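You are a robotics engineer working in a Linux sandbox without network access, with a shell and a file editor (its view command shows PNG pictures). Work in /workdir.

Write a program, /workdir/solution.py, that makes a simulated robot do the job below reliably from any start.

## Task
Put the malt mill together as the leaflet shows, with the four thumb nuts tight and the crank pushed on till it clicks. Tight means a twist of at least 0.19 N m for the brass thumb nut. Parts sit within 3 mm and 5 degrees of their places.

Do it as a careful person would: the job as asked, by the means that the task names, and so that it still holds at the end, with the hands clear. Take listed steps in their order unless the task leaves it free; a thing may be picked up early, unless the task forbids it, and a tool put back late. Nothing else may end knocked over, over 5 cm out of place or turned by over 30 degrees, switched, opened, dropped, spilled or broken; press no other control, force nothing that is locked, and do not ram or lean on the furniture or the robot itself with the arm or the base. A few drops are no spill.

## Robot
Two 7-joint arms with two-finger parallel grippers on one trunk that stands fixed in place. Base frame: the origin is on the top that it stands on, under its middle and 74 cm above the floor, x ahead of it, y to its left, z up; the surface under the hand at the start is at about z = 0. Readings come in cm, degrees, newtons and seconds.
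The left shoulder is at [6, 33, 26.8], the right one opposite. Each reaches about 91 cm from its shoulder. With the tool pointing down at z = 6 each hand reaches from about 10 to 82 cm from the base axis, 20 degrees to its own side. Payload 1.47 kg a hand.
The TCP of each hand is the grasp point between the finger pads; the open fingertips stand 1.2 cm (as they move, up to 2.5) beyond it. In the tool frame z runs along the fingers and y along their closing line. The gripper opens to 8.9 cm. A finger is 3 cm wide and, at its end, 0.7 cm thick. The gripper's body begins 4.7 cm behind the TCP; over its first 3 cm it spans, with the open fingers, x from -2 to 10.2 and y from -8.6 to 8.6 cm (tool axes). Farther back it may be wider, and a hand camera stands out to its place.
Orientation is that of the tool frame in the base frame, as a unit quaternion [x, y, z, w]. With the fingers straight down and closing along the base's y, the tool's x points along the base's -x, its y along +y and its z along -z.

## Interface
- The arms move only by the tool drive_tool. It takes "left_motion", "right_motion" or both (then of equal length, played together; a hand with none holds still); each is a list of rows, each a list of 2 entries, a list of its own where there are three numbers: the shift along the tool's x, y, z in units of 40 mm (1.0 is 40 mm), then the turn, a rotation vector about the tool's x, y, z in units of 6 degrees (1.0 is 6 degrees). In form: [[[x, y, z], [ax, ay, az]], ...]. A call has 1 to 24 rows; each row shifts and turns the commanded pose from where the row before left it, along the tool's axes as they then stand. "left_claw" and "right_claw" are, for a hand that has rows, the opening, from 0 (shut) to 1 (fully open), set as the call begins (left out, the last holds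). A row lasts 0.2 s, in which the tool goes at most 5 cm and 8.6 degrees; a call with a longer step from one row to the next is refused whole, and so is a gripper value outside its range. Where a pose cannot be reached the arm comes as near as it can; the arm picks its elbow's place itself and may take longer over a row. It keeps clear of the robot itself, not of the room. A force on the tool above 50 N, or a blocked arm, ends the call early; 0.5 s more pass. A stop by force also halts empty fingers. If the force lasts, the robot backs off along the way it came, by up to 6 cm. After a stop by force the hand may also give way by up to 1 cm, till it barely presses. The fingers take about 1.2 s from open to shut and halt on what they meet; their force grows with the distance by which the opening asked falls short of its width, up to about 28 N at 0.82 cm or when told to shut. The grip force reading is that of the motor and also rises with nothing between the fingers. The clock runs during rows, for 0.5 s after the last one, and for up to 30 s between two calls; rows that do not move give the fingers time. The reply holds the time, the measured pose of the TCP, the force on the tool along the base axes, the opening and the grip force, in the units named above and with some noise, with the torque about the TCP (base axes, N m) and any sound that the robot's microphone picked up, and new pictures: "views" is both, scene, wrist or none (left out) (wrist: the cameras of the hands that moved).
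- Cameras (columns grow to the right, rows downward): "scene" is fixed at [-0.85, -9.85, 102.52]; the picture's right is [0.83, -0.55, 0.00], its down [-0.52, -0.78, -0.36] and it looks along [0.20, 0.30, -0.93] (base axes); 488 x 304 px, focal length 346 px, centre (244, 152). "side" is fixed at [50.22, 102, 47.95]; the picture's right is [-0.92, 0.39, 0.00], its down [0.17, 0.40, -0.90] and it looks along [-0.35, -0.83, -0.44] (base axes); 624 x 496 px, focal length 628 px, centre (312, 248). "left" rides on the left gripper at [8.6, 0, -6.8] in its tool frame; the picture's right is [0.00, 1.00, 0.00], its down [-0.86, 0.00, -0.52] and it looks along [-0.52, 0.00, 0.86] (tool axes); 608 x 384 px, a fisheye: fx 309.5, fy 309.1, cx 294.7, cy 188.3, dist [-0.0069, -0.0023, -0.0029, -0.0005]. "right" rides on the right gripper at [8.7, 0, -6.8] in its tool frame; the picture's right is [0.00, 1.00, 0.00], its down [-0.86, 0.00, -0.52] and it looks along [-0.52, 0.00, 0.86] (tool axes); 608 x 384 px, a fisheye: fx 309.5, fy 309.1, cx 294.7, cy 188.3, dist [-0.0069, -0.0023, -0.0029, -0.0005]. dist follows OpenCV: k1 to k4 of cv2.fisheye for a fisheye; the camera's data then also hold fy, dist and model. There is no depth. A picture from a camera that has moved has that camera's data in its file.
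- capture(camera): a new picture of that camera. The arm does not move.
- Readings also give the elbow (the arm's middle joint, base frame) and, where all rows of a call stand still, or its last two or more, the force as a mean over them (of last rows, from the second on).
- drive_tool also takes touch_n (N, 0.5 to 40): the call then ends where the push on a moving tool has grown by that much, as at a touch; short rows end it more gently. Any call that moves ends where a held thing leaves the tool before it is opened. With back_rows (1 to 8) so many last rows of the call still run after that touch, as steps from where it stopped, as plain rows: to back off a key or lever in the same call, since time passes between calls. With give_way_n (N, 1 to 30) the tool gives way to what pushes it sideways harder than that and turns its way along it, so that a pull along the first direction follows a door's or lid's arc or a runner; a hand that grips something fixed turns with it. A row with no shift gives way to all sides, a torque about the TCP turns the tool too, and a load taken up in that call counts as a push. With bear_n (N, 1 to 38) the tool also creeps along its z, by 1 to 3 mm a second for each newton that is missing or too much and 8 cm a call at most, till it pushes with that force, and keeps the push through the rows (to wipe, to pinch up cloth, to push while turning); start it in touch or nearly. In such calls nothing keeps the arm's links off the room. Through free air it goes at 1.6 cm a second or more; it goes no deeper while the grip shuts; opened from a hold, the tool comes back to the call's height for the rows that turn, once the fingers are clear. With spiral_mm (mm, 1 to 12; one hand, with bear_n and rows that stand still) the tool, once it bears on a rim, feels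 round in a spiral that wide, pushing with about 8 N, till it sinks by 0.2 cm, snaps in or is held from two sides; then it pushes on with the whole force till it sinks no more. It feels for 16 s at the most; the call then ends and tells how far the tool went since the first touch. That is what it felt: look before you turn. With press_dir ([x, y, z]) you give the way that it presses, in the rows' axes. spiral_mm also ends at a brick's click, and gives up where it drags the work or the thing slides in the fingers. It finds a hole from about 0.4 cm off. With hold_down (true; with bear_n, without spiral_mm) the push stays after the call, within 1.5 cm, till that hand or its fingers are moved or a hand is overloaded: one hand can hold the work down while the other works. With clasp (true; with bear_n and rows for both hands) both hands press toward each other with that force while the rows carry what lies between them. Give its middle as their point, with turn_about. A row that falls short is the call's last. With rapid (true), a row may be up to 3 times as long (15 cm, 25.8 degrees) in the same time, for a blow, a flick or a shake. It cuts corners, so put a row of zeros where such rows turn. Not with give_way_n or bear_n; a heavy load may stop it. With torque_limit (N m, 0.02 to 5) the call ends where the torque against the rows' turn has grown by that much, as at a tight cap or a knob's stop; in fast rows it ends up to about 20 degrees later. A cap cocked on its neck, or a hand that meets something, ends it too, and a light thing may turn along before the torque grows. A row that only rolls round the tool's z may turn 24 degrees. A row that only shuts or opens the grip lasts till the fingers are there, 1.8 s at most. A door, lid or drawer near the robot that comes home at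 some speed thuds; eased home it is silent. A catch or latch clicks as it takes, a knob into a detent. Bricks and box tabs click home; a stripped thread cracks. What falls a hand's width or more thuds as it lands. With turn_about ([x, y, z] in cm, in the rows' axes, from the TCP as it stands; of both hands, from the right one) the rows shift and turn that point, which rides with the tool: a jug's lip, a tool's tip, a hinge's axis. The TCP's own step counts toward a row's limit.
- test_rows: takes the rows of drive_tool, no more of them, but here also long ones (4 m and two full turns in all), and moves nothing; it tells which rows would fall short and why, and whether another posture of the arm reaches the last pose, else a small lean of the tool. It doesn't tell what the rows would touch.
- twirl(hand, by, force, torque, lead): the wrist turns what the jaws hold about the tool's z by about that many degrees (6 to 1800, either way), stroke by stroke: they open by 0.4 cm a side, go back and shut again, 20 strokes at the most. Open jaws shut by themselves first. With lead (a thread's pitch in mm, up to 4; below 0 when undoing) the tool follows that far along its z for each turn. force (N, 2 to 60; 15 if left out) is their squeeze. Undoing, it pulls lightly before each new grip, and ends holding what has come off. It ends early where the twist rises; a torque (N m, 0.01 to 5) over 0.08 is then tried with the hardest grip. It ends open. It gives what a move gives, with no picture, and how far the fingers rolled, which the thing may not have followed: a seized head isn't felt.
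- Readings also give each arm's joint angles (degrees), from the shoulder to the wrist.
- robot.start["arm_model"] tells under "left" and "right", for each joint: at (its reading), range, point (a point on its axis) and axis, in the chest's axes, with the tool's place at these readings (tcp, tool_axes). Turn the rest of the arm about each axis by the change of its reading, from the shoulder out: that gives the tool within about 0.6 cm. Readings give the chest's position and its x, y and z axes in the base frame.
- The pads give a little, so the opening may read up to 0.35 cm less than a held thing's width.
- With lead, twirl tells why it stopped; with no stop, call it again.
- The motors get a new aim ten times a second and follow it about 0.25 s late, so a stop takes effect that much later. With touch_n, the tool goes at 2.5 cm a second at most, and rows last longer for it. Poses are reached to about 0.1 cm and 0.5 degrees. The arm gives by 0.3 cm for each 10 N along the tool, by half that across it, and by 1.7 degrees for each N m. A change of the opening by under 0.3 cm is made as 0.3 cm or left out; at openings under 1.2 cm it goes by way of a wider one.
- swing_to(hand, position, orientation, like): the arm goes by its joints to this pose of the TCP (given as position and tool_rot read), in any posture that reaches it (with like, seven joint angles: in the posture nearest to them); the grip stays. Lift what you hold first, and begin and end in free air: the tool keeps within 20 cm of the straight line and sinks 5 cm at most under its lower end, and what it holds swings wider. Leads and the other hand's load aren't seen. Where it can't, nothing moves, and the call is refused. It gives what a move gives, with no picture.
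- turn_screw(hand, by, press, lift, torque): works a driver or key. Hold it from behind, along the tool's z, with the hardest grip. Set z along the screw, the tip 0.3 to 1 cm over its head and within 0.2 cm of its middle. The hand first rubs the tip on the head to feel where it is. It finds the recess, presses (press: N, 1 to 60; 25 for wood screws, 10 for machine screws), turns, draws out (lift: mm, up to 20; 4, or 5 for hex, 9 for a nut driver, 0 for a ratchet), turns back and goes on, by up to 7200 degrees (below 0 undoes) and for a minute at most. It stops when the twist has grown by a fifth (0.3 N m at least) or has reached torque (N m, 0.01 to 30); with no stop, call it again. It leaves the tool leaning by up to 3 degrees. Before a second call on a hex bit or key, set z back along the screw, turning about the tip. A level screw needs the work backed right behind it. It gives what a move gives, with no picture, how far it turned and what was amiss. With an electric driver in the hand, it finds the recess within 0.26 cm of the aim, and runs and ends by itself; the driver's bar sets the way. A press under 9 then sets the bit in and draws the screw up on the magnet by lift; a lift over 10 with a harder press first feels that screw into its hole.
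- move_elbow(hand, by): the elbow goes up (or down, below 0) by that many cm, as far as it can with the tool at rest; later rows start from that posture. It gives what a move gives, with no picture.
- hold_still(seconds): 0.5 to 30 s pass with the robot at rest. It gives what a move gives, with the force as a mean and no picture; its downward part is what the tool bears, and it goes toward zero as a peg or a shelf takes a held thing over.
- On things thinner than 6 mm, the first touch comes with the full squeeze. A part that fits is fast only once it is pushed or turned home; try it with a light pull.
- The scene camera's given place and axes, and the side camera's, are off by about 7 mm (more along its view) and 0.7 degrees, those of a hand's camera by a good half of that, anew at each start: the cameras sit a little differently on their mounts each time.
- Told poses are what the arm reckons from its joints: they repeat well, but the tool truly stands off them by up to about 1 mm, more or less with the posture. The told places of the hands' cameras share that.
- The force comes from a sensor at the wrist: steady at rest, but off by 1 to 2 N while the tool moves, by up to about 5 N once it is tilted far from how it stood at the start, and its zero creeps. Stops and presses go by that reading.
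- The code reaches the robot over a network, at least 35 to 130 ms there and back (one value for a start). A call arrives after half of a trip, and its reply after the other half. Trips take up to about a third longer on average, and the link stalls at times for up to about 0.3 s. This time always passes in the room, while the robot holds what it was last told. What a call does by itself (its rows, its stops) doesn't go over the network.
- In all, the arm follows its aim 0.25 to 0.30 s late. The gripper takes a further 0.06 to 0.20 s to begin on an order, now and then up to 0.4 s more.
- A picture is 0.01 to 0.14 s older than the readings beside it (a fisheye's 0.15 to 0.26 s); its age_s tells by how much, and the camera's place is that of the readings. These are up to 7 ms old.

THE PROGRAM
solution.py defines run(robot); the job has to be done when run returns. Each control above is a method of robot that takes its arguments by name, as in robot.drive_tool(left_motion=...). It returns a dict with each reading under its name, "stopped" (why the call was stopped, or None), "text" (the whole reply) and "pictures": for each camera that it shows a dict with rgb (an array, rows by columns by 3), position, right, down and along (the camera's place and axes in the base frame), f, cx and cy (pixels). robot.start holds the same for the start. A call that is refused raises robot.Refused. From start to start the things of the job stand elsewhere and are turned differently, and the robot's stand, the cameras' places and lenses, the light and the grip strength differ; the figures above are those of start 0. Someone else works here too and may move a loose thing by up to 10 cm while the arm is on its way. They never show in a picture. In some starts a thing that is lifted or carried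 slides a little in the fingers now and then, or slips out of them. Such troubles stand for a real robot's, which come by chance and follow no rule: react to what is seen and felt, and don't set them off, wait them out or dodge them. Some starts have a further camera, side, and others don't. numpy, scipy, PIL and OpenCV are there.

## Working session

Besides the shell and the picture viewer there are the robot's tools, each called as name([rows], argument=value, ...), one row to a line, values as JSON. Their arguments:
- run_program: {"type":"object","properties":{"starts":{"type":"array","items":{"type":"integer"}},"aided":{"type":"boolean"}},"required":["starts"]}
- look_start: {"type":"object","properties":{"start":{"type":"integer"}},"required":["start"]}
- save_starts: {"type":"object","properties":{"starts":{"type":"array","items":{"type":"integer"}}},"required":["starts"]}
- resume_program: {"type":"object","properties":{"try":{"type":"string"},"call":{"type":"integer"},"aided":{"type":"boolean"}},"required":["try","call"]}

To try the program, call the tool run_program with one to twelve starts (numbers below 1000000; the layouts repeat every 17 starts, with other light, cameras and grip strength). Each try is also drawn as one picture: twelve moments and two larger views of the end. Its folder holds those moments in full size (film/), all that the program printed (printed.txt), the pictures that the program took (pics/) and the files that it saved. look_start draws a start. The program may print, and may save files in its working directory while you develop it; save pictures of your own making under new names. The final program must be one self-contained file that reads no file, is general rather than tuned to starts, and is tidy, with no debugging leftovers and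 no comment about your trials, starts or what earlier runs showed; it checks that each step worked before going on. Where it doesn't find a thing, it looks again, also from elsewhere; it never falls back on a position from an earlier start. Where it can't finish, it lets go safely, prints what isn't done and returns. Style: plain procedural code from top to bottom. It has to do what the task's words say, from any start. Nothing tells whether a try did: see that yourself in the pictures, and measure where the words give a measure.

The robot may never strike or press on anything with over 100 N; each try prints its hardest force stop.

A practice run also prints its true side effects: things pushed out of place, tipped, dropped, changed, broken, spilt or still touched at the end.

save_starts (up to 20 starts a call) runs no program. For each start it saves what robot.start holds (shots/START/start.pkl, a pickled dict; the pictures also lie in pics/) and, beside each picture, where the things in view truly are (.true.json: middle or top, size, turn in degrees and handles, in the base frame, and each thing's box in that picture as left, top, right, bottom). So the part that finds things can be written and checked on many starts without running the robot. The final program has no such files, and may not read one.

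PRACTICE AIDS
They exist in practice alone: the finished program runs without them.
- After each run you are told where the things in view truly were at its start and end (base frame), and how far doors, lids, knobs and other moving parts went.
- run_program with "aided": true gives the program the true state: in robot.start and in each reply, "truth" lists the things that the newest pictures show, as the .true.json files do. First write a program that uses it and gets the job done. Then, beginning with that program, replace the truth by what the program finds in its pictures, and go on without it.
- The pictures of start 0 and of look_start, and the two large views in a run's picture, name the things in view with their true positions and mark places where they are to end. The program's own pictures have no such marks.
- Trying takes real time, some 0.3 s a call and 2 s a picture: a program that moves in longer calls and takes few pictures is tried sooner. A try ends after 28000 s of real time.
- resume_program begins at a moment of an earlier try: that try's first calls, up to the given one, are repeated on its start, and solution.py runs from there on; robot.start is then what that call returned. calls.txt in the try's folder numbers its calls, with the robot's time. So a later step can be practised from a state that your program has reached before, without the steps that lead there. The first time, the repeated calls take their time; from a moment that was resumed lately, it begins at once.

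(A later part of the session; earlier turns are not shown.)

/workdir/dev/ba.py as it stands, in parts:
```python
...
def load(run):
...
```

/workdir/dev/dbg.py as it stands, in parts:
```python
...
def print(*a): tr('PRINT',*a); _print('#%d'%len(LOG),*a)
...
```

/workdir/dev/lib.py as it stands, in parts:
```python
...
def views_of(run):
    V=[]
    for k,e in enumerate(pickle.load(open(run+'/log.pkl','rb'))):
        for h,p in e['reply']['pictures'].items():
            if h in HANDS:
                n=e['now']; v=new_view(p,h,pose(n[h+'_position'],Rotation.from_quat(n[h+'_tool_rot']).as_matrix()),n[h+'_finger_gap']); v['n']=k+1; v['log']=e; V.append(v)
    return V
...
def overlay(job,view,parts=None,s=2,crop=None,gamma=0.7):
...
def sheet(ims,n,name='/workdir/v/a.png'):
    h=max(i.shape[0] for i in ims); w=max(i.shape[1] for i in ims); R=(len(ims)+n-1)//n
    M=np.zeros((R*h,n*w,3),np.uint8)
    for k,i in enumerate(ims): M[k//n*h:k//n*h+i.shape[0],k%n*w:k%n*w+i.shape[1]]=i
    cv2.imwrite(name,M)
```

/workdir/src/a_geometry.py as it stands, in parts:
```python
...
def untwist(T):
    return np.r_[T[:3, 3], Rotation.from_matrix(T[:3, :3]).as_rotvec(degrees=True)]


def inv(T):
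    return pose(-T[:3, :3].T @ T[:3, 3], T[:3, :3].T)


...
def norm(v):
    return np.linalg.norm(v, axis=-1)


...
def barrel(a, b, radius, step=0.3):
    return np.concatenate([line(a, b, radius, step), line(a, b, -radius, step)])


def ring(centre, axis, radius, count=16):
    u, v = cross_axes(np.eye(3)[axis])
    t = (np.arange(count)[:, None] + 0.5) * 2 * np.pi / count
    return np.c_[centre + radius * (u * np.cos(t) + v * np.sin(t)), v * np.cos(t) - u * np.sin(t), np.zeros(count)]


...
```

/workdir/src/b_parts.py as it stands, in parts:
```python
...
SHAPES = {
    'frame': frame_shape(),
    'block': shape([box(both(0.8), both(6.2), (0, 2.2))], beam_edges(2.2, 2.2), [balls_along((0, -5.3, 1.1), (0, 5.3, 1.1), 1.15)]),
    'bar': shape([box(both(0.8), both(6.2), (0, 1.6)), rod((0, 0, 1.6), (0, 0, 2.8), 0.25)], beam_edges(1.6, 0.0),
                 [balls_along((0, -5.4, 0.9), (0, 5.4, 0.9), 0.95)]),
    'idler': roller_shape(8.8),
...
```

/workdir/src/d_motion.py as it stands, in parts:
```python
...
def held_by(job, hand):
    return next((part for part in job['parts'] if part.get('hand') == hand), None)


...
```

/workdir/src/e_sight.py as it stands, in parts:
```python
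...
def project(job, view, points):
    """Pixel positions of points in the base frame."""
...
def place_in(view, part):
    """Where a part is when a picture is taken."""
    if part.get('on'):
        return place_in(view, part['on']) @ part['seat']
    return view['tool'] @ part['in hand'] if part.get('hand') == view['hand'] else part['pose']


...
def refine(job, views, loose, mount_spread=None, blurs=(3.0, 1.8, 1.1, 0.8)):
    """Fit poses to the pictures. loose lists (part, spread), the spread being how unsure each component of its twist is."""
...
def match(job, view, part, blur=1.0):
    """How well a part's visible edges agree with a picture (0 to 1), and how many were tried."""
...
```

```bash
cd /workdir && cat src/h_build.py dev/dbg.py dev/tr.sh dev/mk.sh dev/lib.py
```

```text
# ---------------------------------------------------------------- building the mill

UPWARD, OUTWARD = np.array([0, 0, 1.0]), np.array([1.0, 0, 0])
SLIPS = combinations(np.arange(-1.5, 1.51, 0.15), [0], np.arange(-0.6, 1.1, 0.2), [0], np.arange(-21, 22, 3), [0])
TIGHTENING_TORQUE, STROKE, NUT_OPEN = 0.25, 258, 3.6

# For each kind: the way back from its seat, how far back it is lined up, how far back it may be let go, and the touch force.
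FITTING = {'block': (UPWARD, 6.6, 0, 8), 'idler': (UPWARD, 5, 0, 8), 'drive': (UPWARD, 5, 0, 8), 'bar': (UPWARD, 4.4, 1.4, 8),
           'nut': (UPWARD, 2.3, 0.1, 4), 'hopper': (UPWARD, 2.4, 0, 4), 'crank': (OUTWARD, 2.8, 0.2, 4)}


def sight_frame(job, view):
    """Correct the frame's pose by a picture."""
    frame = job['frame']
    before = frame['pose'] = level(frame, frame['pose'])
    refine(job, [view], [(frame, LYING)], blurs=(5, 3, 1.8, 1.1, 0.8))
    if match(job, view, frame)[0] < FAIR_MATCH:
        frame.update(pose=before, lost=True)
        raise Stuck('the frame is not where it was')


def line_up(job, part, place):
    """Bring a held part to a pose in the mill's frame, by pictures that show both."""
    wobble = 3 if part['kind'] in ('hopper', 'crank') else 0.4
    for _ in range(5):
        view = look(job, part['hand'])
        if search(job, view, part, (0.3, 0.04, 0.2, wobble, 3, 0.4), SLIPS) < FAIR_MATCH:
            raise Stuck(f"the {part['kind']} is not clearly seen between the fingers")
        sight_frame(job, view)
        goal = job['frame']['pose'] @ place
        distance, angle = apart(held_pose(job, part), goal)
        if not bring(job, part, goal, step=0.5, touch_n=6):
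            raise Stuck(f"the {part['kind']} cannot be lined up")
        if distance < 0.2 and angle < 1.5:
            return


def insert(job, kind, seats):
    """Take a part and slide it to one of the seats, which are alike; gives the part, still held, and the seat."""
    frame, (back, start, end, force) = job['frame'], FITTING[kind]
    ways = [[frame['pose'] @ shift(*back * distance) @ seat for distance in (start + 3, end)] for seat in seats]
    part, plan = plan_fitting(job, kind, ways)
    seat = next(seat for seat, way in zip(seats, ways) if way is plan['way'])
    take(job, part, plan)
    lift_and_carry(job, part, plan['to'])
    for _ in range(3):
        line_up(job, part, shift(*back * start) @ seat)
        bring(job, part, frame['pose'] @ shift(*back * (end - 0.3)) @ seat, step=0.4, touch_n=force)
        if back @ (inv(frame['pose']) @ held_pose(job, part) - seat)[:3, 3] < end + 0.3:
            return part, seat
        bring(job, part, frame['pose'] @ shift(*back * (start + 1)) @ seat)
    raise Stuck(f'the {kind} does not go onto its seat')


def mount_part(job, kind, seats):
    """Put a part on the mill and see that it stays there."""
    part, seat = insert(job, kind, seats)
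    hand = part['hand']
    let_go(job, part)
    for again in (False, True):
        part['pose'] = job['frame']['pose'] @ seat
        views = pictures_of(job, hand, [(part['pose'][:3, 3], range(0, 360, 45))], (24, 30)) if again else [look(job, hand)]
        refine(job, views, [(part, (0.1, 0.1, 0.2, 1, 1, 1))])
        if views and match(job, views[0], part)[0] > 0.3:
            part.update({'on': job['frame'], 'seat': seat, 'fitted by': hand})
            return
    part['lost'] = True
    raise Stuck(f'the {kind} is not seen on its seat')


def mounted(job, kind, spot):
    return next(part for part in job['parts'] if part['kind'] == kind and part.get('on') and norm(part['seat'][:2, 3] - spot) < 0.1)


def press_bar(job, spot):
    """Press a bar down beside its pin with the shut fingers, until it is felt to lie on its block."""
    bar = mounted(job, 'bar', spot)
    hand = bar['fitted by']
    park(job, OTHER[hand])
    set_gap(job, hand, 0)
    for y in (2.4, -2.4, 2.4):
        touches = [pose_of(bar) @ shift(0, y, 1.6 + fingertip(0)) @ turn(2, yaw) @ DOWN for yaw in (90, 270)]
        go_to_any(job, hand, [(shift(z=5) @ T, 0) for T in touches])
        T = min(touches, key=lambda T: apart(tool(job, hand), T)[1])
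        glide(job, hand, shift(z=-0.4) @ T, step=0.4, touch_n=6)
        height = tool(job, hand)[2, 3] - T[2, 3]
        glide(job, hand, shift(z=5) @ T)
        if abs(height) < 0.25:
            return
    raise Stuck('a bar does not lie on its block')


def roll(job, hand, angle, gap, sink, **options):
    """Set the fingers, move a little along the tool's z and roll about it."""
    count = int(abs(angle) / 23.5) + 1
    rows = [np.zeros(6), np.eye(6)[2] * sink] + [np.eye(6)[5] * angle / count] * count
    return drive(job, hand, rows, **{hand + '_claw': gap / FULL_GAP}, **options)


def wind_back(job, hand, sink=0.0):
    """With open fingers, roll the wrist back so far that it has room for a whole stroke."""
    roll(job, hand, -140 - joints(job, hand)[6] * JOINT_SIGN[hand][6], NUT_OPEN, sink)


def tighten(job, spot):
    """Spin a nut down its stud, then twist it tight."""
    nut = mounted(job, 'nut', spot)
    hand, height = nut['fitted by'], BAR_TOP + 0.85 + fingertip(WIDTH['nut'])

    def round_nut(rise):
        return shift(*carry(job['frame']['pose'], (*spot, height + rise))) @ turn(2, yaw_of(tool(job, hand)) + 180) @ DOWN

    park(job, OTHER[hand])
    go_to_any(job, hand, [(round_nut(5) @ S, 0) for S in ALL_TURNS])
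    wind_back(job, hand)
    sight_frame(job, look(job, hand))
    if not glide(job, hand, round_nut(0), step=0.5, touch_n=6):
        raise Stuck('the fingers cannot get round a nut')
    for _ in range(12):
        stopped = roll(job, hand, STROKE, 0, 0.13, torque_limit=0.07)['stopped']
        if not is_gripped(job, hand, nut):
            raise Stuck('a nut is not between the fingers')
        wind_back(job, hand, -0.13)
        glide(job, hand, round_nut(0))
        if stopped:
            break
    reply = call(job, 'twirl', hand=hand, by=720, lead=1, torque=TIGHTENING_TORQUE)
    glide(job, hand, round_nut(HOVER))
    if 'torque asked for' not in (reply['stopped'] or ''):
        raise Stuck('a nut has not come tight')
    nut['seat'] = shift(*spot, BAR_TOP)


def mount_crank(job):
    """Push the crank onto the drive shaft until it clicks, and try it with a light pull."""
    crank, seat = insert(job, 'crank', [shift(9.4, -SEAT_Y, AXIS_Z)])
    hand, outward = crank['hand'], job['frame']['pose'][:3, 0]

    def slide(distance, **options):
        count = int(abs(distance) / 0.2) + 1
        return drive(job, hand, [np.r_[outward @ tool(job, hand)[:3, :3] * distance / count, 0, 0, 0]] * count, **options)

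    rest = force_on(job, hand) @ outward
    for _ in range(16):
        reply = slide(-0.15)
        if 'snap' in reply['text'] or force_on(job, hand) @ outward - rest > 35:
            break
    slide(0.04 * (force_on(job, hand) @ outward - rest))
    fast = slide(1.5, touch_n=8)['stopped']
    if 'snap' not in reply['text'] or not fast:
        slide(3.5)
        raise Stuck('the crank has not clicked home')
    slide(-0.4)
    let_go(job, crank)
    crank.update(on=job['frame'], seat=seat @ turn(0, -90))


# ---------------------------------------------------------------- the whole job

def free_hands(job):
    """Lay back whatever a hand still holds, and bring the hands into free air."""
    for hand in HANDS:
        part = held_by(job, hand)
        if part:
            set_gap(job, hand, 0)
            if not is_gripped(job, hand, part):
                part.update(pose=level(part, held_pose(job, part)), hand=None, lost=True)
            elif part is job['frame']:
                set_down(job, part, level(part, held_pose(job, part)))
            else:
                travel(job, hand, part['taken from'])
                set_down(job, part, part['pose'])
        if tool_room(obstacles(job), [tool(job, hand)], tool_balls(job, hand)) < 2:
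            set_gap(job, hand, gap_of(job, hand) + OPENING)
            glide(job, hand, tool(job, hand) @ shift(z=-HOVER))


def persist(job, step, *arguments):
    """Do a step, putting things right after each mishap; tells whether it was done."""
    for attempt in range(6):
        try:
            if attempt:
                free_hands(job)
            if attempt and step is not survey:
                seek(job)
            step(job, *arguments)
            return True
        except (Stuck, job['robot'].Refused) as mishap:
            print('Mishap:', mishap)
    return False


def plan_of_work():
    """The leaflet's steps in their order: what each achieves, its function and its arguments."""
    studs = [(x * PLATE_X, y * STUD_Y) for x, y in ((-1, -1), (1, 1), (1, -1), (-1, 1))]
    steps = [('parts found', survey), ('frame set up', set_up_frame)]
    steps += [('bearing block', mount_part, 'block', [shift(x, 0, PLATE_TOP) @ S for S in HALF_TURNS]) for x in both(PLATE_X)]
    steps += [('idler roller', mount_part, 'idler', [shift(0, SEAT_Y, AXIS_Z) @ S for S in HALF_TURNS]),
              ('drive roller', mount_part, 'drive', [shift(0, -SEAT_Y, AXIS_Z) @ turn(0, 52)])]
    for x in both(PLATE_X):
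        steps += [('bearing bar', mount_part, 'bar', [shift(x, 0, BLOCK_TOP) @ S for S in HALF_TURNS]),
                  ('bar pressed down', press_bar, (x, 0))]
    steps += [('thumb nut', mount_part, 'nut', [shift(*stud, THREAD_TOP) @ S for S in ALL_TURNS]) for stud in studs]
    steps += [('nut tightened', tighten, stud) for stud in studs]
    return steps + [('hopper', mount_part, 'hopper', [shift(z=BAR_TOP) @ S for S in HALF_TURNS]), ('crank', mount_crank)]


def withdraw(job):
    free_hands(job)
    for hand in HANDS:
        park(job, hand)


def run(robot):
    kinds = ['frame', 'leaflet', 'hopper', 'drive', 'idler', 'cradle', 'crank'] + ['block', 'bar'] * 2 + ['nut'] * 4
    parts = [{'kind': kind, 'pose': shift(28, 15), 'lost': True} for kind in kinds]
    job = {'robot': robot, 'now': robot.start, 'room': np.concatenate([ROOM, UNSEEN]), 'parts': parts, 'frame': parts[0]}
    steps = plan_of_work()
    while steps and persist(job, *steps[0][1:]):
        steps.pop(0)
    try:
        withdraw(job)
    except (Stuck, robot.Refused) as mishap:
        print('Mishap:', mishap)
    print('Not done: ' + ', '.join(step[0] for step in steps) if steps else 'The mill is put together.')


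import pickle, time, sys, traceback, copy
np.set_printoptions(precision=2, suppress=True, linewidth=200)
LOG=[]; JOB={}; TRACE=[]
def tr(*a):
    n=JOB['job']['now'].get('t',0) if JOB else 0
    TRACE.append('%4d %5.0f '%(len(LOG),n)+' '.join(('%.2f'%x if isinstance(x,(float,np.floating)) else str(x)) for x in a))
    if len(TRACE)%20==0: open('trace.txt','w').write('\n'.join(TRACE)+'\n')
def who(k=2): return sys._getframe(k).f_code.co_name
_call=call
def call(job, control, **a):
    t0=time.time(); JOB['job']=job
    try: r=_call(job, control, **a)
    except job['robot'].Refused as e:
        tr('REFUSED',control,str(e)[:80],'from',np.round(joints(job,a.get('hand','left'))),'to',np.round(a.get('like',0)),np.round(a.get('position',0))); raise
    LOG.append(dict(control=control,args=a,reply=r,now=job['now'],real=time.time()-t0,job=copy.deepcopy({k:v for k,v in job.items() if k not in ('robot','now')})))
    h=a.get('hand') or ('left' if 'left_motion' in a else 'right')
    if r.get('stopped'): tr('  STOP',r['stopped'][:110],'F',r[h+'_contact_force'],'T',r[h+'_ft_torque'])
    for l in r['text'].split('\n'):
        if l.strip() and not l.startswith(('left_','right_','t:','chest','taken','left joints','right joints','stopped')) and control not in('capture','test_rows'): tr('  text:',l[:300])
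    if control=='test_rows' and 'fall short' in r['text']: tr('  test:',r['text'][:200])
    return r
def wrapped(name,after):
    f=globals()[name]
    def g(*a,**k):
        t0=time.process_time(); c=who(); r=f(*a,**k); after(c,time.process_time()-t0,r,*a,**k); return r
    globals()[name]=g
wrapped('match',lambda c,t,r,job,view,part,**k: c in('search','belief','<listcomp>','label_side') or tr('  match',c,part['kind'],r[0],r[1],*(['off',untwist(inv(job['frame']['pose'])@part['pose'])] if c=='mount_part' else [part['pose'][:3,3],'%.1f'%yaw_of(part['pose'])])))
wrapped('search',lambda c,t,r,job,view,part,*a: tr('  search',part['kind'],r,untwist(part['in hand']@JOB['grip']) if part.get('hand') else part['pose'][:3,3]))
wrapped('belief',lambda c,t,r,job,views,part: c=='survey' and tr('  belief',part['kind'],r))
wrapped('label_side',lambda c,t,r,*a: tr('  label',r))
wrapped('find',lambda c,t,r,job,views,kind,*a: tr('  find',c,kind,*[('LOST' if p.get('lost') else p['pose'][:2,3]) for p in job['parts'] if p['kind']==kind and not p.get('on')]))
def _plan(c,t,r,job,part,*a,**k):
    tr('  plan',c,part['kind'],part['pose'][:2,3],r and (r['hand'],round(r['cost']),'pitch %.0f'%np.degrees(np.arccos(-r['grip'][2,2].clip(-1,1))),r['way'][-1][:2,3].round(1)),'%.1fs'%t)
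wrapped('plan_move',_plan)
def _took(c,t,r,job,part,plan): JOB['grip']=plan['grip']; tr('  took',part['kind'],plan['hand'],gap_of(job,plan['hand']),job['now'][plan['hand']+'_grip_force'])
wrapped('take',_took)
def _ins(c,t,r,job,*a):
    p,seat=r; h=p['hand']; tr('  inserted',untwist(inv(seat)@inv(job['frame']['pose'])@held_pose(job,p)),'F',job['frame']['pose'][:3,:3].T@force_on(job,h),'T',job['now'][h+'_ft_torque'])
wrapped('insert',_ins)
wrapped('roll',lambda c,t,r,job,hand,angle,*a,**k: angle>0 and tr('  roll',angle,'F',r[hand+'_contact_force'],'T',r[hand+'_ft_torque'],'q7',joints(job,hand)[6],'z',tool(job,hand)[2,3],'gap',gap_of(job,hand)))
wrapped('find_path',lambda c,t,r,job,hand,goal: (t>1 or len(r)>2) and tr('  path',hand,len(r),'%.1fs'%t))
wrapped('glide',lambda c,t,r,job,hand,goal,**k: c=='press_bar' and k and tr('  pressed z',tool(job,hand)[2,3]-goal[2,3]-0.4))
_persist=persist
def persist(job,step,*a):
    JOB['job']=job; tr('STEP',step.__name__,a[0] if a else ''); JOB.setdefault('steps',[]).append(len(LOG))
    r=_persist(job,step,*a)
    if step is survey: tr('  mount',*[untwist(inv(MOUNT)@job['mount'][h]) for h in HANDS],'mat end',job.get('mat end'))
    return r
_print=print
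def print(*a): tr('PRINT',*a); _print('#%d'%len(LOG),*a)
_run=run
def run(robot):
    try: _run(robot)
    except Exception: _print(traceback.format_exc()[-1500:]); tr(traceback.format_exc())
    finally:
        open('trace.txt','w').write('\n'.join(TRACE)+'\n'); pickle.dump(LOG,open('log.pkl','wb'))
# tr.sh run from to [grep -v pattern]
awk -v a=$2 -v b=$3 '$1>=a && $1<=b' /workdir/runs/$1/trace.txt | sed 's/stopped in row \([0-9]*\) (\([a-z]*\) hand): the force on the tool changed by as much as was asked.*F /touch r\1 F /; s/  */ /g' | grep -v "${4:-xxxx}" | cut -c1-210
#!/bin/bash
# mk.sh extra.py... -> solution.py = src/*.py + extras
cd /workdir; cat src/*.py "$@" > solution.py; python3 -c "import ast;ast.parse(open('solution.py').read())"
import glob,pickle,sys,time,json
for f in sorted(glob.glob('/workdir/src/*.py')): exec(compile(open(f).read(),f,'exec'))
np.set_printoptions(precision=3,suppress=True,linewidth=170)
def views_of(run):
    V=[]
    for k,e in enumerate(pickle.load(open(run+'/log.pkl','rb'))):
        for h,p in e['reply']['pictures'].items():
            if h in HANDS:
                n=e['now']; v=new_view(p,h,pose(n[h+'_position'],Rotation.from_quat(n[h+'_tool_rot']).as_matrix()),n[h+'_finger_gap']); v['n']=k+1; v['log']=e; V.append(v)
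    return V
def truth_parts(things):
    out=[]
    for t in things:
        T=shift(*t['centre'][:2])@turn(2,t['yaw']); n=t['name']
        if 'frame' in n: out.append(dict(kind='frame',pose=T))
        elif 'bearing block' in n: out.append(dict(kind='block',pose=T))
        elif 'bearing bar' in n: out.append(dict(kind='bar',pose=T))
        elif 'thumb nut' in n: out.append(dict(kind='nut',pose=T))
        elif 'hopper' in n: out.append(dict(kind='hopper',pose=T))
        elif 'cradle' in n: out.append(dict(kind='cradle',pose=T))
        elif 'idler' in n: out.append(dict(kind='idler',pose=T@turn(2,90)@shift(z=2.2)))
        elif 'drive roller' in n: out.append(dict(kind='drive',pose=T@turn(2,90)@shift(-1.2,0,2.2)))
        elif 'crank' in n: out.append(dict(kind='crank',pose=T@shift(-3.7,4.6,1.2)@turn(2,-90)))
        elif 'leaflet' in n: out.append(dict(kind='leaflet',pose=T@turn(2,90)@shift(-9.65)))
    return out
def truth_of(s): return truth_parts(pickle.load(open('/workdir/dev/truth.pkl','rb'))[s%17])
def survey_run(s): return glob.glob(f'/workdir/runs/0[01][09]_start{s}')[0]
def overlay(job,view,parts=None,s=2,crop=None,gamma=0.7):
    im=cv2.resize(view['picture']['rgb'][...,::-1],None,fx=s,fy=s,interpolation=cv2.INTER_CUBIC); im=(255*(im/255.)**gamma).astype(np.uint8)
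    S=screens(job,view); al=[]
    for part in parts or [p for p in job['parts'] if not p.get('on') and p.get('hand') in (None,view['hand'])]:
        _,px,n=outline(job,view,part,S)
        if len(px)<2: continue
        o,c=edges_near(view,px,n,3); q=(c*np.exp(-0.5*o**2)).max(1); al.append(px)
        for p,g in zip(px,q): cv2.circle(im,tuple(np.round(((p+0.5)*s-0.5)*16).astype(int)),14,(0,255,0) if g>0.4 else (0,0,255),-1,cv2.LINE_AA,4)
    if crop and al:
        al=np.concatenate(al); a=((al.min(0)-crop)*s).clip(0).astype(int); b=((al.max(0)+crop)*s).astype(int); im=im[a[1]:b[1],a[0]:b[0]]
    return im[::-1,::-1].copy()
def sheet(ims,n,name='/workdir/v/a.png'):
    h=max(i.shape[0] for i in ims); w=max(i.shape[1] for i in ims); R=(len(ims)+n-1)//n
    M=np.zeros((R*h,n*w,3),np.uint8)
    for k,i in enumerate(ims): M[k//n*h:k//n*h+i.shape[0],k%n*w:k%n*w+i.shape[1]]=i
    cv2.imwrite(name,M)
```

```bash
cd /workdir && ls runs | tail -12; ls runs/018_start102 runs/018_start102/film; for s in 102 103 106 111; do echo == $s; cat runs/018_start$s/printed.txt | cut -c1-160; done; df -h /workdir | tail -1
```

```text
012_start12
012_start4
012_start9
013_start9
014_start4
015_start12
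016_start12
017_start12
018_start102
018_start103
018_start106
018_start111
runs/018_start102:
calls.txt
film
film.png
log.pkl
pics
printed.txt
solution.py
trace.txt

runs/018_start102/film:
00_0s.png
01_38s.png
02_78s.png
03_114s.png
04_165s.png
05_235s.png
06_292s.png
07_405s.png
08_556s.png
09_724s.png
10_803s.png
11_894s.png
== 102
#220 Mishap: the nut does not go onto its seat
#279 Mishap: the nut does not go onto its seat
#314 Mishap: the nut does not go onto its seat
#359 Mishap: the right arm was stopped on its way
#462 Mishap: the nut does not go onto its seat
#497 Mishap: the nut does not go onto its seat
#532 Mishap: the nut does not go onto its seat
#567 Mishap: the nut does not go onto its seat
#602 Mishap: the nut does not go onto its seat
#611 Not done: thumb nut, thumb nut, nut tightened, nut tightened, nut tightened, nut tightened, hopper, crank
== 103
#36 Mishap: the frame has slipped out of the fingers
#239 Mishap: the nut does not go onto its seat
#350 Mishap: the nut does not go onto its seat
#385 Mishap: the nut does not go onto its seat
#420 Mishap: the nut does not go onto its seat
#455 Mishap: the nut does not go onto its seat
#459 Mishap: the nut has slipped out of the fingers
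#482 Mishap: the nut cannot be taken where it lies
#482 Mishap: the nut cannot be taken where it lies
#482 Mishap: the nut cannot be taken where it lies
#482 Mishap: the nut cannot be taken where it lies
#482 Mishap: the nut cannot be taken where it lies
#482 Mishap: the nut cannot be taken where it lies
#484 Not done: thumb nut, nut tightened, nut tightened, nut tightened, nut tightened, hopper, crank
== 106
#220 Mishap: the nut does not go onto its seat
#256 Mishap: the nut does not go onto its seat
#292 Mishap: the nut does not go onto its seat
#328 Mishap: the nut does not go onto its seat
#364 Mishap: the nut does not go onto its seat
#402 Mishap: the nut does not go onto its seat
#411 Not done: thumb nut, thumb nut, thumb nut, thumb nut, nut tightened, nut tightened, nut tightened, nut tightened, hopper, crank
== 111
#300 Mishap: the nut does not go onto its seat
#335 Mishap: the nut does not go onto its seat
#351 Mishap: the left arm was stopped on its way
#361 Mishap: the nut is not where it was
#545 Mishap: a nut has not come tight
#575 Mishap: a nut has not come tight
#587 Mishap: a nut has not come tight
#596 Mishap: a nut has not come tight
#605 Mishap: a nut has not come tight
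#620 Mishap: a nut has not come tight
#621 Not done: nut tightened, hopper, crank
/dev/vda        252G  2.5G   79G   4% /
```

```bash
cd /workdir && grep -n "STEP" runs/018_start102/trace.txt | tail -8; bash dev/tr.sh 018_start102 335 400 "plan\|find"
```

```text
58: 114   200 STEP mount_part drive
71: 137   236 STEP mount_part bar
84: 158   264 STEP press_bar (-6.0, 0)
87: 162   271 STEP mount_part bar
99: 183   300 STEP press_bar (6.0, 0)
102: 187   307 STEP mount_part nut
143: 249   391 STEP mount_part nut
207: 346   518 STEP mount_part nut
 335 505 search nut 0.85 [-0.15 0.05 0.03 0.09 1.35 -0.01]
 335 505 match sight_frame frame 0.67 733 [27.99 15.14 0.07] -50.3
 337 508 STOP touch r5 F [0.2, -0.4, -0.7] T [0.0, 0.06, 0.0]
 339 509 search nut 0.83 [-0.1 0.06 -0.02 0.12 1.72 -0.02]
 339 509 match sight_frame frame 0.67 784 [28. 15.14 0.08] -50.4
 341 512 search nut 0.80 [-0.08 0.06 -0.04 0.13 1.72 -0.02]
 341 512 match sight_frame frame 0.67 725 [27.97 15.12 0.08] -50.2
 343 514 STOP touch r7 F [1.1, -3.1, -1.2] T [-0.07, 0.05, -0.01]
 343 514 inserted [ 0.15 0.08 0.37 0.15 -0.19 -0.08] F [ 3.09 -1.14 -1.19] T [-0.07, 0.05, -0.01]
 346 518 match mount_part nut 0.81 66 off [ 5.97 4.82 13.27 -0.35 -0.83 -30.03]
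 346 518 STEP mount_part nut
 347 519 path right 3 0.5s
 351 524 match reach_for nut 0.79 66 [10.14 16.71 -0.05] -29.9
 354 528 match reach_for nut 0.75 66 [10.16 16.71 -0.02] -29.9
 356 531 took nut right 2.49 28.00
 357 532 path right 3 0.2s
 359 535 STOP stopped (right hand): the held thing left the tool; the commanded pose is now the measured one F [0.7, 0.1, -1.3] T [0.01, 0.06, 0.01]
 359 535 text: heard: thud
 359 535 PRINT Mishap: the right arm was stopped on its way
```

View /workdir/runs/018_start102/film.png

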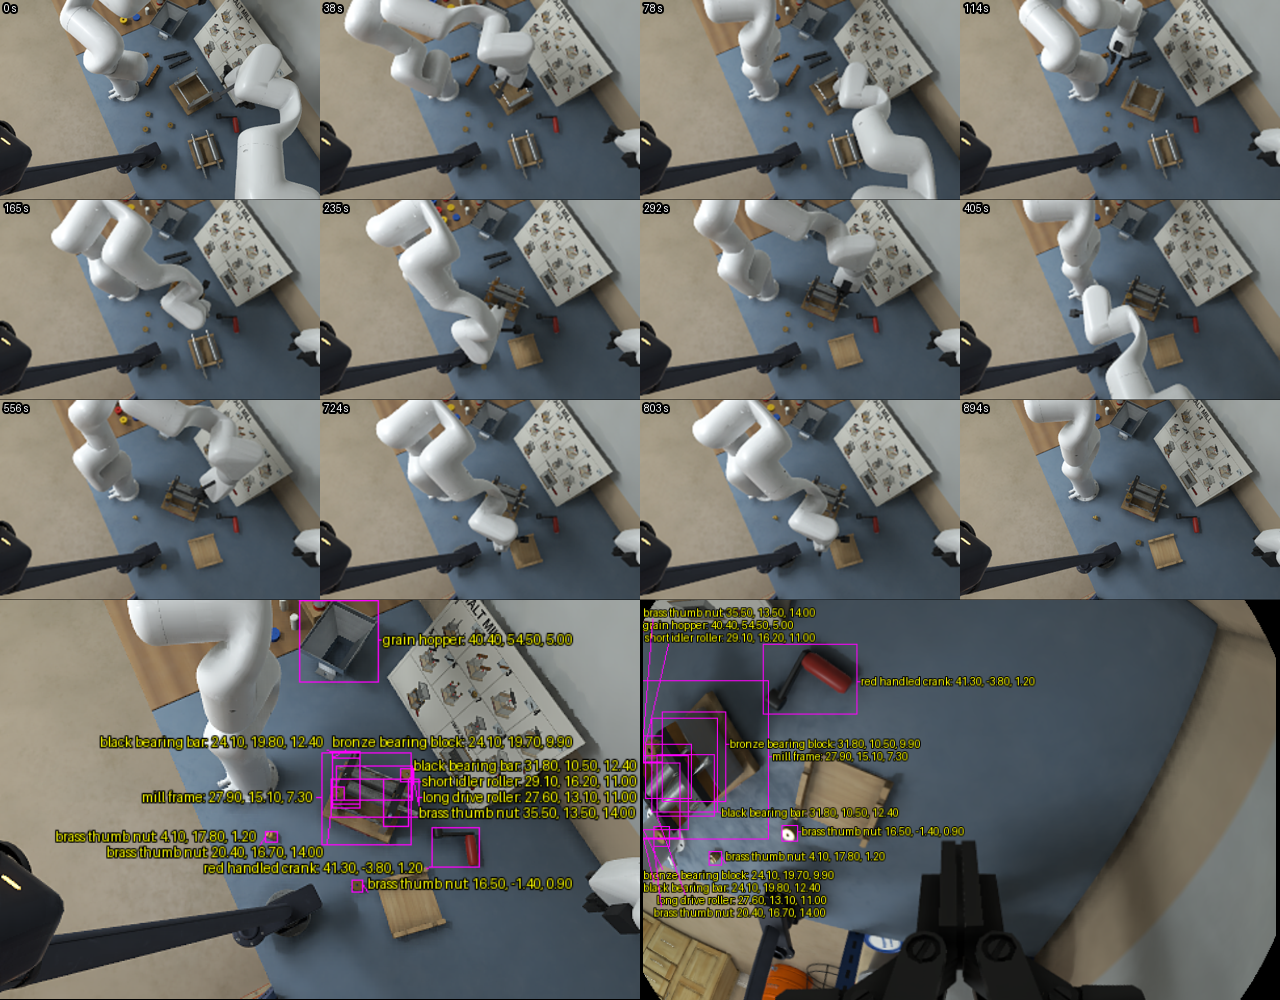

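```bash
cd /workdir && for s in 102 103 106 111; do echo == $s; grep -n "search nut\|inserted\|took nut\|match mount_part nut\|mount \[" runs/018_start$s/trace.txt | sed 's/  */ /g' | awk '/took nut/{p=1;c=0} /mount \[/{print;next} p{ if($0~/search/){c++; if(c>1) next}; print }' | cut -c1-150 | head -24; done
```

```text
== 102
13: 24 50 mount [ 0.34 0.52 -0.35 -0.08 -0.08 -0.62] [-0.21 -0.02 -0.25 0.22 -0.24 0.2 ] mat end 61.75
109: 198 327 took nut right 2.52 28.50
111: 203 333 search nut 0.81 [-0.25 0.05 0.01 0.08 1.27 0.01]
134: 237 376 took nut right 2.49 27.90
136: 242 382 search nut 0.77 [-0.17 0.04 0.06 0.08 1.23 -0. ]
141: 246 388 inserted [ 0.16 0.01 0.07 -0.11 -0.19 0.15] F [ 0.77 0.14 -0.4 ] T [0.0, 0.04, 0.0]
142: 249 391 match mount_part nut 0.70 66 off [-6.05 -4.84 13.28 -0.33 -0.77 0.01]
149: 258 402 took nut right 2.49 28.30
150: 262 407 search nut 0.78 [-0.25 0.04 0.2 0.02 1.33 -0.01]
171: 293 447 took nut right 2.49 28.30
172: 297 454 search nut 0.79 [-0.18 0.05 0.13 0.04 1.81 0. ]
194: 329 496 took nut right 2.49 27.30
195: 333 502 search nut 0.83 [-0.13 0.05 0.02 0.05 1.32 -0.01]
205: 343 514 inserted [ 0.15 0.08 0.37 0.15 -0.19 -0.08] F [ 3.09 -1.14 -1.19] T [-0.07, 0.05, -0.01]
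206: 346 518 match mount_part nut 0.81 66 off [ 5.97 4.82 13.27 -0.35 -0.83 -30.03]
213: 356 531 took nut right 2.49 28.00
240: 416 654 took nut left 2.49 28.00
246: 441 679 took nut left 2.49 28.00
247: 445 684 search nut 0.89 [-0.06 0.03 0.03 -0. 0.41 -0.01]
267: 476 723 took nut left 2.49 27.70
268: 480 727 search nut 0.89 [-0.1 0.04 0.02 0.12 0.35 -0.01]
288: 511 766 took nut left 2.49 28.20
289: 515 771 search nut 0.90 [-0.12 0.04 0.01 0.06 0.33 -0.01]
309: 546 810 took nut left 2.49 27.70
== 103
13: 23 49 mount [ 0.17 0.38 -1.01 -0.43 0.22 0.14] [-0.21 -0.44 -1.03 -0.17 0.17 0.07] mat end 61.75
116: 218 364 took nut right 2.55 27.60
117: 222 369 search nut 0.81 [-0.25 -0.01 0.15 -0.04 1.11 0. ]
140: 256 414 took nut right 2.55 27.80
141: 260 419 search nut 0.78 [-0.19 -0.01 0.1 -0.05 1.13 -0. ]
146: 264 426 inserted [ 0.15 -0.04 -0.13 0.32 -0.33 -0.55] F [ 0.47 2.6 -0.09] T [-0.03, -0.09, 0.0]
147: 267 429 match mount_part nut 0.75 66 off [-5.99 -4.87 13.19 0.1 -0.51 59.96]
154: 277 446 took nut left 2.58 27.70
155: 281 450 search nut 0.82 [-0.14 0.01 0.1 0.02 0.93 0. ]
165: 291 464 inserted [ 0.06 0.11 -0.01 0.03 0.18 -0.26] F [-0.16 -0.51 -0.1 ] T [0.01, 0.0, -0.01]
166: 294 467 match mount_part nut 0.85 66 off [ 6.03 4.72 12.99 -0.4 -0.09 -150. ]
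173: 303 480 took nut left 2.58 27.80
179: 329 506 took nut left 2.58 28.10
180: 333 512 search nut 0.83 [-0.1 0.01 0.03 -0.04 1.07 -0.01]
200: 364 553 took nut left 2.55 28.40
201: 368 559 search nut 0.80 [-0.14 0.01 -0.03 0.03 0.86 -0.01]
221: 399 600 took nut left 2.51 27.80
222: 403 605 search nut 0.84 [-0.13 0.01 0.03 0.02 0.61 -0.01]
242: 434 647 took nut left 2.51 28.00
243: 438 652 search nut 0.86 [-0.23 0.01 0.11 -0. 0.37 -0. ]
266: 470 695 took nut left 2.55 28.00
268: 475 701 search nut 0.82 [-0.13 0. 0.08 -0. 2.19 -0. ]
273: 479 708 inserted [ 0.08 -0.08 -0.03 0.14 -0. -0.12] F [ 3.15 -0.27 -1.11] T [-0.09, -0.07, 0.01]
274: 482 711 match mount_part nut 0.79 66 off [ 6.04 -4.89 13.21 0.45 -0.6 59.99]
== 106
13: 24 55 mount [-0.04 -0.38 0.03 0.03 0.03 -0.13] [ 0.28 0.22 -0.56 -0.17 0.22 -0.14] mat end 61.75
109: 199 350 took nut right 2.52 28.10
110: 203 355 search nut 0.83 [-0.14 0.03 0.05 0.02 0.77 0.01]
132: 234 398 took nut right 2.52 27.50
134: 239 404 search nut 0.83 [-0.13 0.03 0.06 -0.02 1.32 0.01]
156: 270 447 took nut right 2.48 27.90
158: 275 453 search nut 0.81 [-0.12 0.03 0.04 0.02 1.21 0.01]
180: 306 497 took nut right 2.48 27.90
182: 311 503 search nut 0.77 [-0.2 0.03 0.17 0.01 0.85 0. ]
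204: 342 546 took nut right 2.48 27.50
206: 347 552 search nut 0.79 [-0.09 0.03 0.09 0.02 0.1 0.01]
228: 380 599 took nut right 2.48 27.70
230: 385 605 search nut 0.80 [-0.2 0.02 0.1 -0.01 1.15 0. ]
== 111
13: 25 54 mount [0.07 0.12 0.13 0.12 0.35 0.21] [ 0.13 0.48 -0.67 -0.06 0.01 0. ] mat end 56.75
110: 202 346 took nut right 2.47 27.80
112: 207 354 search nut 0.78 [-0.25 0. 0.14 -0.02 1.74 -0.01]
124: 219 369 inserted [ 0.22 0. -0. 0.01 -0.38 -0.55] F [ 3.34 -1.26 1.39] T [0.05, 0.0, 0.03]
125: 222 374 match mount_part nut 0.78 66 off [ -6.04 -4.78 13.26 -0.44 -0.7 -30.02]
132: 231 386 took nut right 2.55 27.50
134: 236 392 search nut 0.78 [-0.26 0.01 0.07 0.04 1.56 0. ]
139: 240 399 inserted [ 0.01 0.04 -0.05 0.26 0.36 -0.21] F [ 0.25 -0.16 0.5 ] T [0.08, 0.01, 0.01]
140: 243 402 match mount_part nut 0.75 66 off [ 5.95 4.92 13.25 -0.8 -0.97 -60.03]
146: 254 421 took nut left 2.58 27.90
147: 258 427 search nut 0.80 [-0.23 0.03 0.03 0.01 1.48 -0.01]
157: 268 440 inserted [ 0.19 -0.01 0.04 0.1 -0.55 0.09] F [-2.73 0.18 1.38] T [0.12, 0.13, 0.02]
158: 271 444 match mount_part nut 0.76 66 off [ 5.95 -4.81 13.12 0.87 0.76 179.99]
163: 279 455 took nut left 2.58 27.90
164: 283 460 search nut 0.83 [-0.25 0.02 0.13 -0.03 1.58 -0.01]
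183: 314 503 took nut left 2.55 28.20
184: 318 508 search nut 0.84 [-0.29 0.04 0.15 0.08 1.45 -0. ]
203: 349 551 took nut left 2.51 27.80
217: 377 598 took nut left 2.58 28.30
222: 402 626 took nut left 2.55 28.10
223: 406 632 search nut 0.69 [-0.6 0.03 0.63 -0.07 2.82 -0.03]
228: 410 638 inserted [ 0.07 -0.04 0.37 -0.12 -0.61 -0.17] F [-0.12 0.19 -0.1 ] T [0.01, 0.07, 0.01]
229: 413 641 match mount_part nut 0.44 66 off [ -6.08 4.78 13.33 0.03 0.15 -89.98]
```

```bash
cd /workdir
cat > dev/n1.py <<'E'
exec(open('/workdir/dev/lib.py').read())
ims=[]
for run,ns in (('106',(197,203)),('103',(275,281)),('111',(200,207))):
    V=views_of('/workdir/runs/018_start'+run)
    for n in ns:
        v=min(V,key=lambda v:abs(v['n']-n)); L=pickle.load(open('/workdir/runs/018_start'+run+'/log.pkl','rb')); job=L[v['n']]['job']
        nuts=[p for p in job['parts'] if p['kind']=='nut']
        p=min(nuts,key=lambda p:norm(place_in(v,p)[:3,3]-v['tool'][:3,3]))
        c=project(job,v,place_in(v,p)[:3,3]+(0,0,1.0)); s=5
        im=overlay(job,v,[p],s=s)[::-1,::-1]; a=((c-42)*s).astype(int); ims.append(im[a[1]:a[1]+84*s,a[0]:a[0]+84*s][::-1,::-1].copy()); print(run,v['n'],v['hand'])
sheet(ims,3)
E
python3 dev/n1.py; bash dev/tr.sh 018_start103 26 40; bash dev/tr.sh 018_start103 452 462; bash dev/tr.sh 018_start111 347 362;  sed -n '33,38p;455,461p' runs/018_start103/calls.txt | cut -c1-200
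```

```text
106 197 right
106 203 right
103 275 left
103 281 left
111 200 right
111 207 right
 29 79 match reach_for frame 0.78 392 [27.84 21.09 0.03] 3.1
 32 83 match reach_for frame 0.73 365 [27.85 21.09 0.03] 3.1
 34 86 took frame left 1.60 28.20
 36 88 STOP stopped in row 1 (left hand): the held thing left the tool; the commanded pose is now the measured one F [-0.1, 0.2, 0.0] T [-0.03, -0.02, 0.0]
 36 88 PRINT Mishap: the frame has slipped out of the fingers
 39 92 search frame 0.81 [28.57 21.08 -0.02]
 39 92 plan plan_relocation frame [28.57 21.08] ('left', 3, 'pitch 0', array([28., 18.])) 0.3s
 452 669 search nut 0.86 [-0.24 0.01 0.08 -0.08 0.55 -0.04]
 452 669 match sight_frame frame 0.73 869 [27.98 18.19 0.04] -50.2
 454 672 STOP touch r6 F [-2.8, 0.6, -0.4] T [-0.04, 0.03, 0.01]
 455 673 PRINT Mishap: the nut does not go onto its seat
 459 679 STOP stopped in row 7 (left hand): the held thing left the tool; the commanded pose is now the measured one F [-0.1, 0.1, -0.8] T [-0.01, -0.04, 0.01]
 459 679 PRINT Mishap: the nut has slipped out of the fingers
 462 684 find seek nut [29.88 38.07] [ 8.16 24.71]
 462 684 plan plan_fitting nut [29.88 38.07] ('left', 21, 'pitch 0', array([28.2, 10.6])) 0.3s
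 462 684 plan plan_fitting nut [ 8.16 24.71] None 0.0s
 347 548 match reach_for nut 0.68 66 [ 12.98 -16.47 0.02] 92.0
 349 551 took nut left 2.51 27.80
 351 553 STOP stopped (left hand): the held thing left the tool; the commanded pose is now the measured one F [0.6, 0.2, 0.2] T [0.0, 0.09, 0.02]
 351 553 PRINT Mishap: the left arm was stopped on its way
 355 558 find seek nut [ 17.14 -13.53]
 355 558 plan plan_fitting nut [ 17.14 -13.53] None 0.0s
 355 558 plan plan_relocation nut [ 17.14 -13.53] ('left', 16, 'pitch 15', array([16. , 0.5])) 0.3s
 358 564 match reach_for nut 0.65 58 [ 17.32 -13.52 -0.01] 150.0
 361 568 match reach_for nut 0.38 66 [ 17.33 -13.53 -0.06] 151.1
 361 568 PRINT Mishap: the nut is not where it was
33 84.4 s drive_tool
34 85.8 s drive_tool
35 87.0 s drive_tool
36 88.1 s drive_tool
37 88.9 s drive_tool
38 91.2 s swing_to
455 673.0 s drive_tool
456 673.8 s drive_tool
457 675.1 s swing_to
458 676.9 s swing_to
459 678.7 s drive_tool
460 679.5 s drive_tool
461 683.4 s swing_to
```

View /workdir/v/a.png

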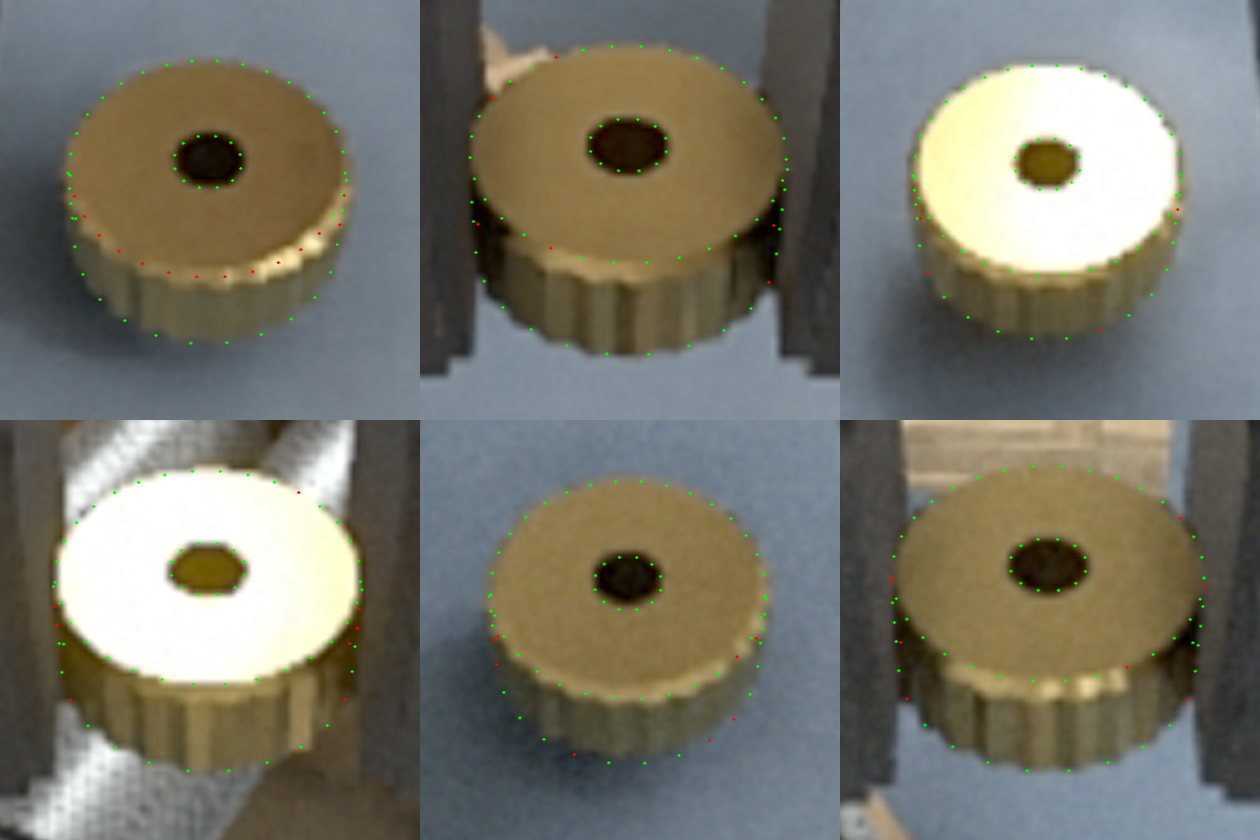

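```bash
cd /workdir && cat > dev/n2.py <<'E'
exec(open('/workdir/dev/lib.py').read())
import copy
D=[]
for run in ('102','103','106','111'):
    L=pickle.load(open('/workdir/runs/018_start'+run+'/log.pkl','rb')); V={v['n']:v for v in views_of('/workdir/runs/018_start'+run)}
    T=[l.split() for l in open('/workdir/runs/018_start'+run+'/trace.txt')]
    took=[int(t[0]) for t in T if t[2:4]==['took','nut']]; se=[int(t[0]) for t in T if t[2:4]==['search','nut']]
    for n in took:
        s=[x for x in se if n<x<n+8]
        if not s or (run=='111' and n>340): continue
        job=copy.deepcopy(L[s[0]-1]['job']); D.append((run,n,V[s[0]],job))
print(len(D))
def nut(rt,zt,rh,rb,zb,rs):
    SHAPES['nut']['edges']=np.concatenate([ring((0,0,zt),2,rt,32),ring((0,0,1.7),2,rh,12),ring((0,0,zb),2,rb,24),barrel((0,0,0.65),(0,0,1.6),rs,0.2)])
def ev(*a):
    nut(*a); R=[]
    for run,n,v,job in D:
        p=held_by(job,v['hand']); g=p['in hand']
        refine(job,[v],[(p,(0.3,0.04,0.2,0.4,3,0.4))]); R.append([*untwist(p['in hand']@inv(g))[[0,1,2,4]],match(job,v,p,0.6)[0]]); p['in hand']=g
    R=np.array(R); print(a,R.mean(0),R.std(0))
ev(1.26,1.68,0.31,1.28,0.6,1.29)
for rt in (1.23,1.21,1.19):
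  for rb,zb in ((1.28,0.6),(1.25,0.55),(1.25,0.62),(1.28,0.68)): ev(rt,1.7,0.31,rb,zb,1.28)
E
python3 dev/n2.py
```

```text
29
(1.26, 1.68, 0.31, 1.28, 0.6, 1.29) [-0.169  0.025  0.071  1.06   0.72 ] [0.066 0.017 0.06  0.505 0.057]
(1.23, 1.7, 0.31, 1.28, 0.6, 1.28) [-0.08   0.026  0.02  -0.135  0.786] [0.068 0.017 0.065 0.504 0.046]
(1.23, 1.7, 0.31, 1.25, 0.55, 1.28) [-0.078  0.026  0.015 -0.054  0.768] [0.07  0.017 0.067 0.528 0.045]
(1.23, 1.7, 0.31, 1.25, 0.62, 1.28) [-0.021  0.027 -0.047  0.561  0.781] [0.068 0.017 0.066 0.494 0.049]
(1.23, 1.7, 0.31, 1.28, 0.68, 1.28) [-0.014  0.027 -0.051  0.538  0.767] [0.067 0.017 0.066 0.471 0.051]
(1.21, 1.7, 0.31, 1.28, 0.6, 1.28) [-0.012  0.026 -0.031 -0.91   0.778] [0.07  0.018 0.067 0.531 0.035]
(1.21, 1.7, 0.31, 1.25, 0.55, 1.28) [-0.006  0.026 -0.039 -0.828  0.76 ] [0.072 0.018 0.07  0.532 0.031]
(1.21, 1.7, 0.31, 1.25, 0.62, 1.28) [ 0.049  0.027 -0.101 -0.174  0.817] [0.07  0.018 0.069 0.498 0.033]
(1.21, 1.7, 0.31, 1.28, 0.68, 1.28) [ 0.051  0.027 -0.1   -0.215  0.806] [0.068 0.018 0.067 0.506 0.037]
(1.19, 1.7, 0.31, 1.28, 0.6, 1.28) [ 0.057  0.027 -0.083 -1.727  0.731] [0.07  0.018 0.069 0.552 0.035]
(1.19, 1.7, 0.31, 1.25, 0.55, 1.28) [ 0.064  0.027 -0.092 -1.621  0.719] [0.073 0.018 0.071 0.563 0.038]
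(1.19, 1.7, 0.31, 1.25, 0.62, 1.28) [ 0.119  0.028 -0.155 -0.932  0.811] [0.073 0.018 0.072 0.489 0.024]
(1.19, 1.7, 0.31, 1.28, 0.68, 1.28) [ 0.117  0.028 -0.15  -1.002  0.799] [0.071 0.018 0.07  0.499 0.028]
```

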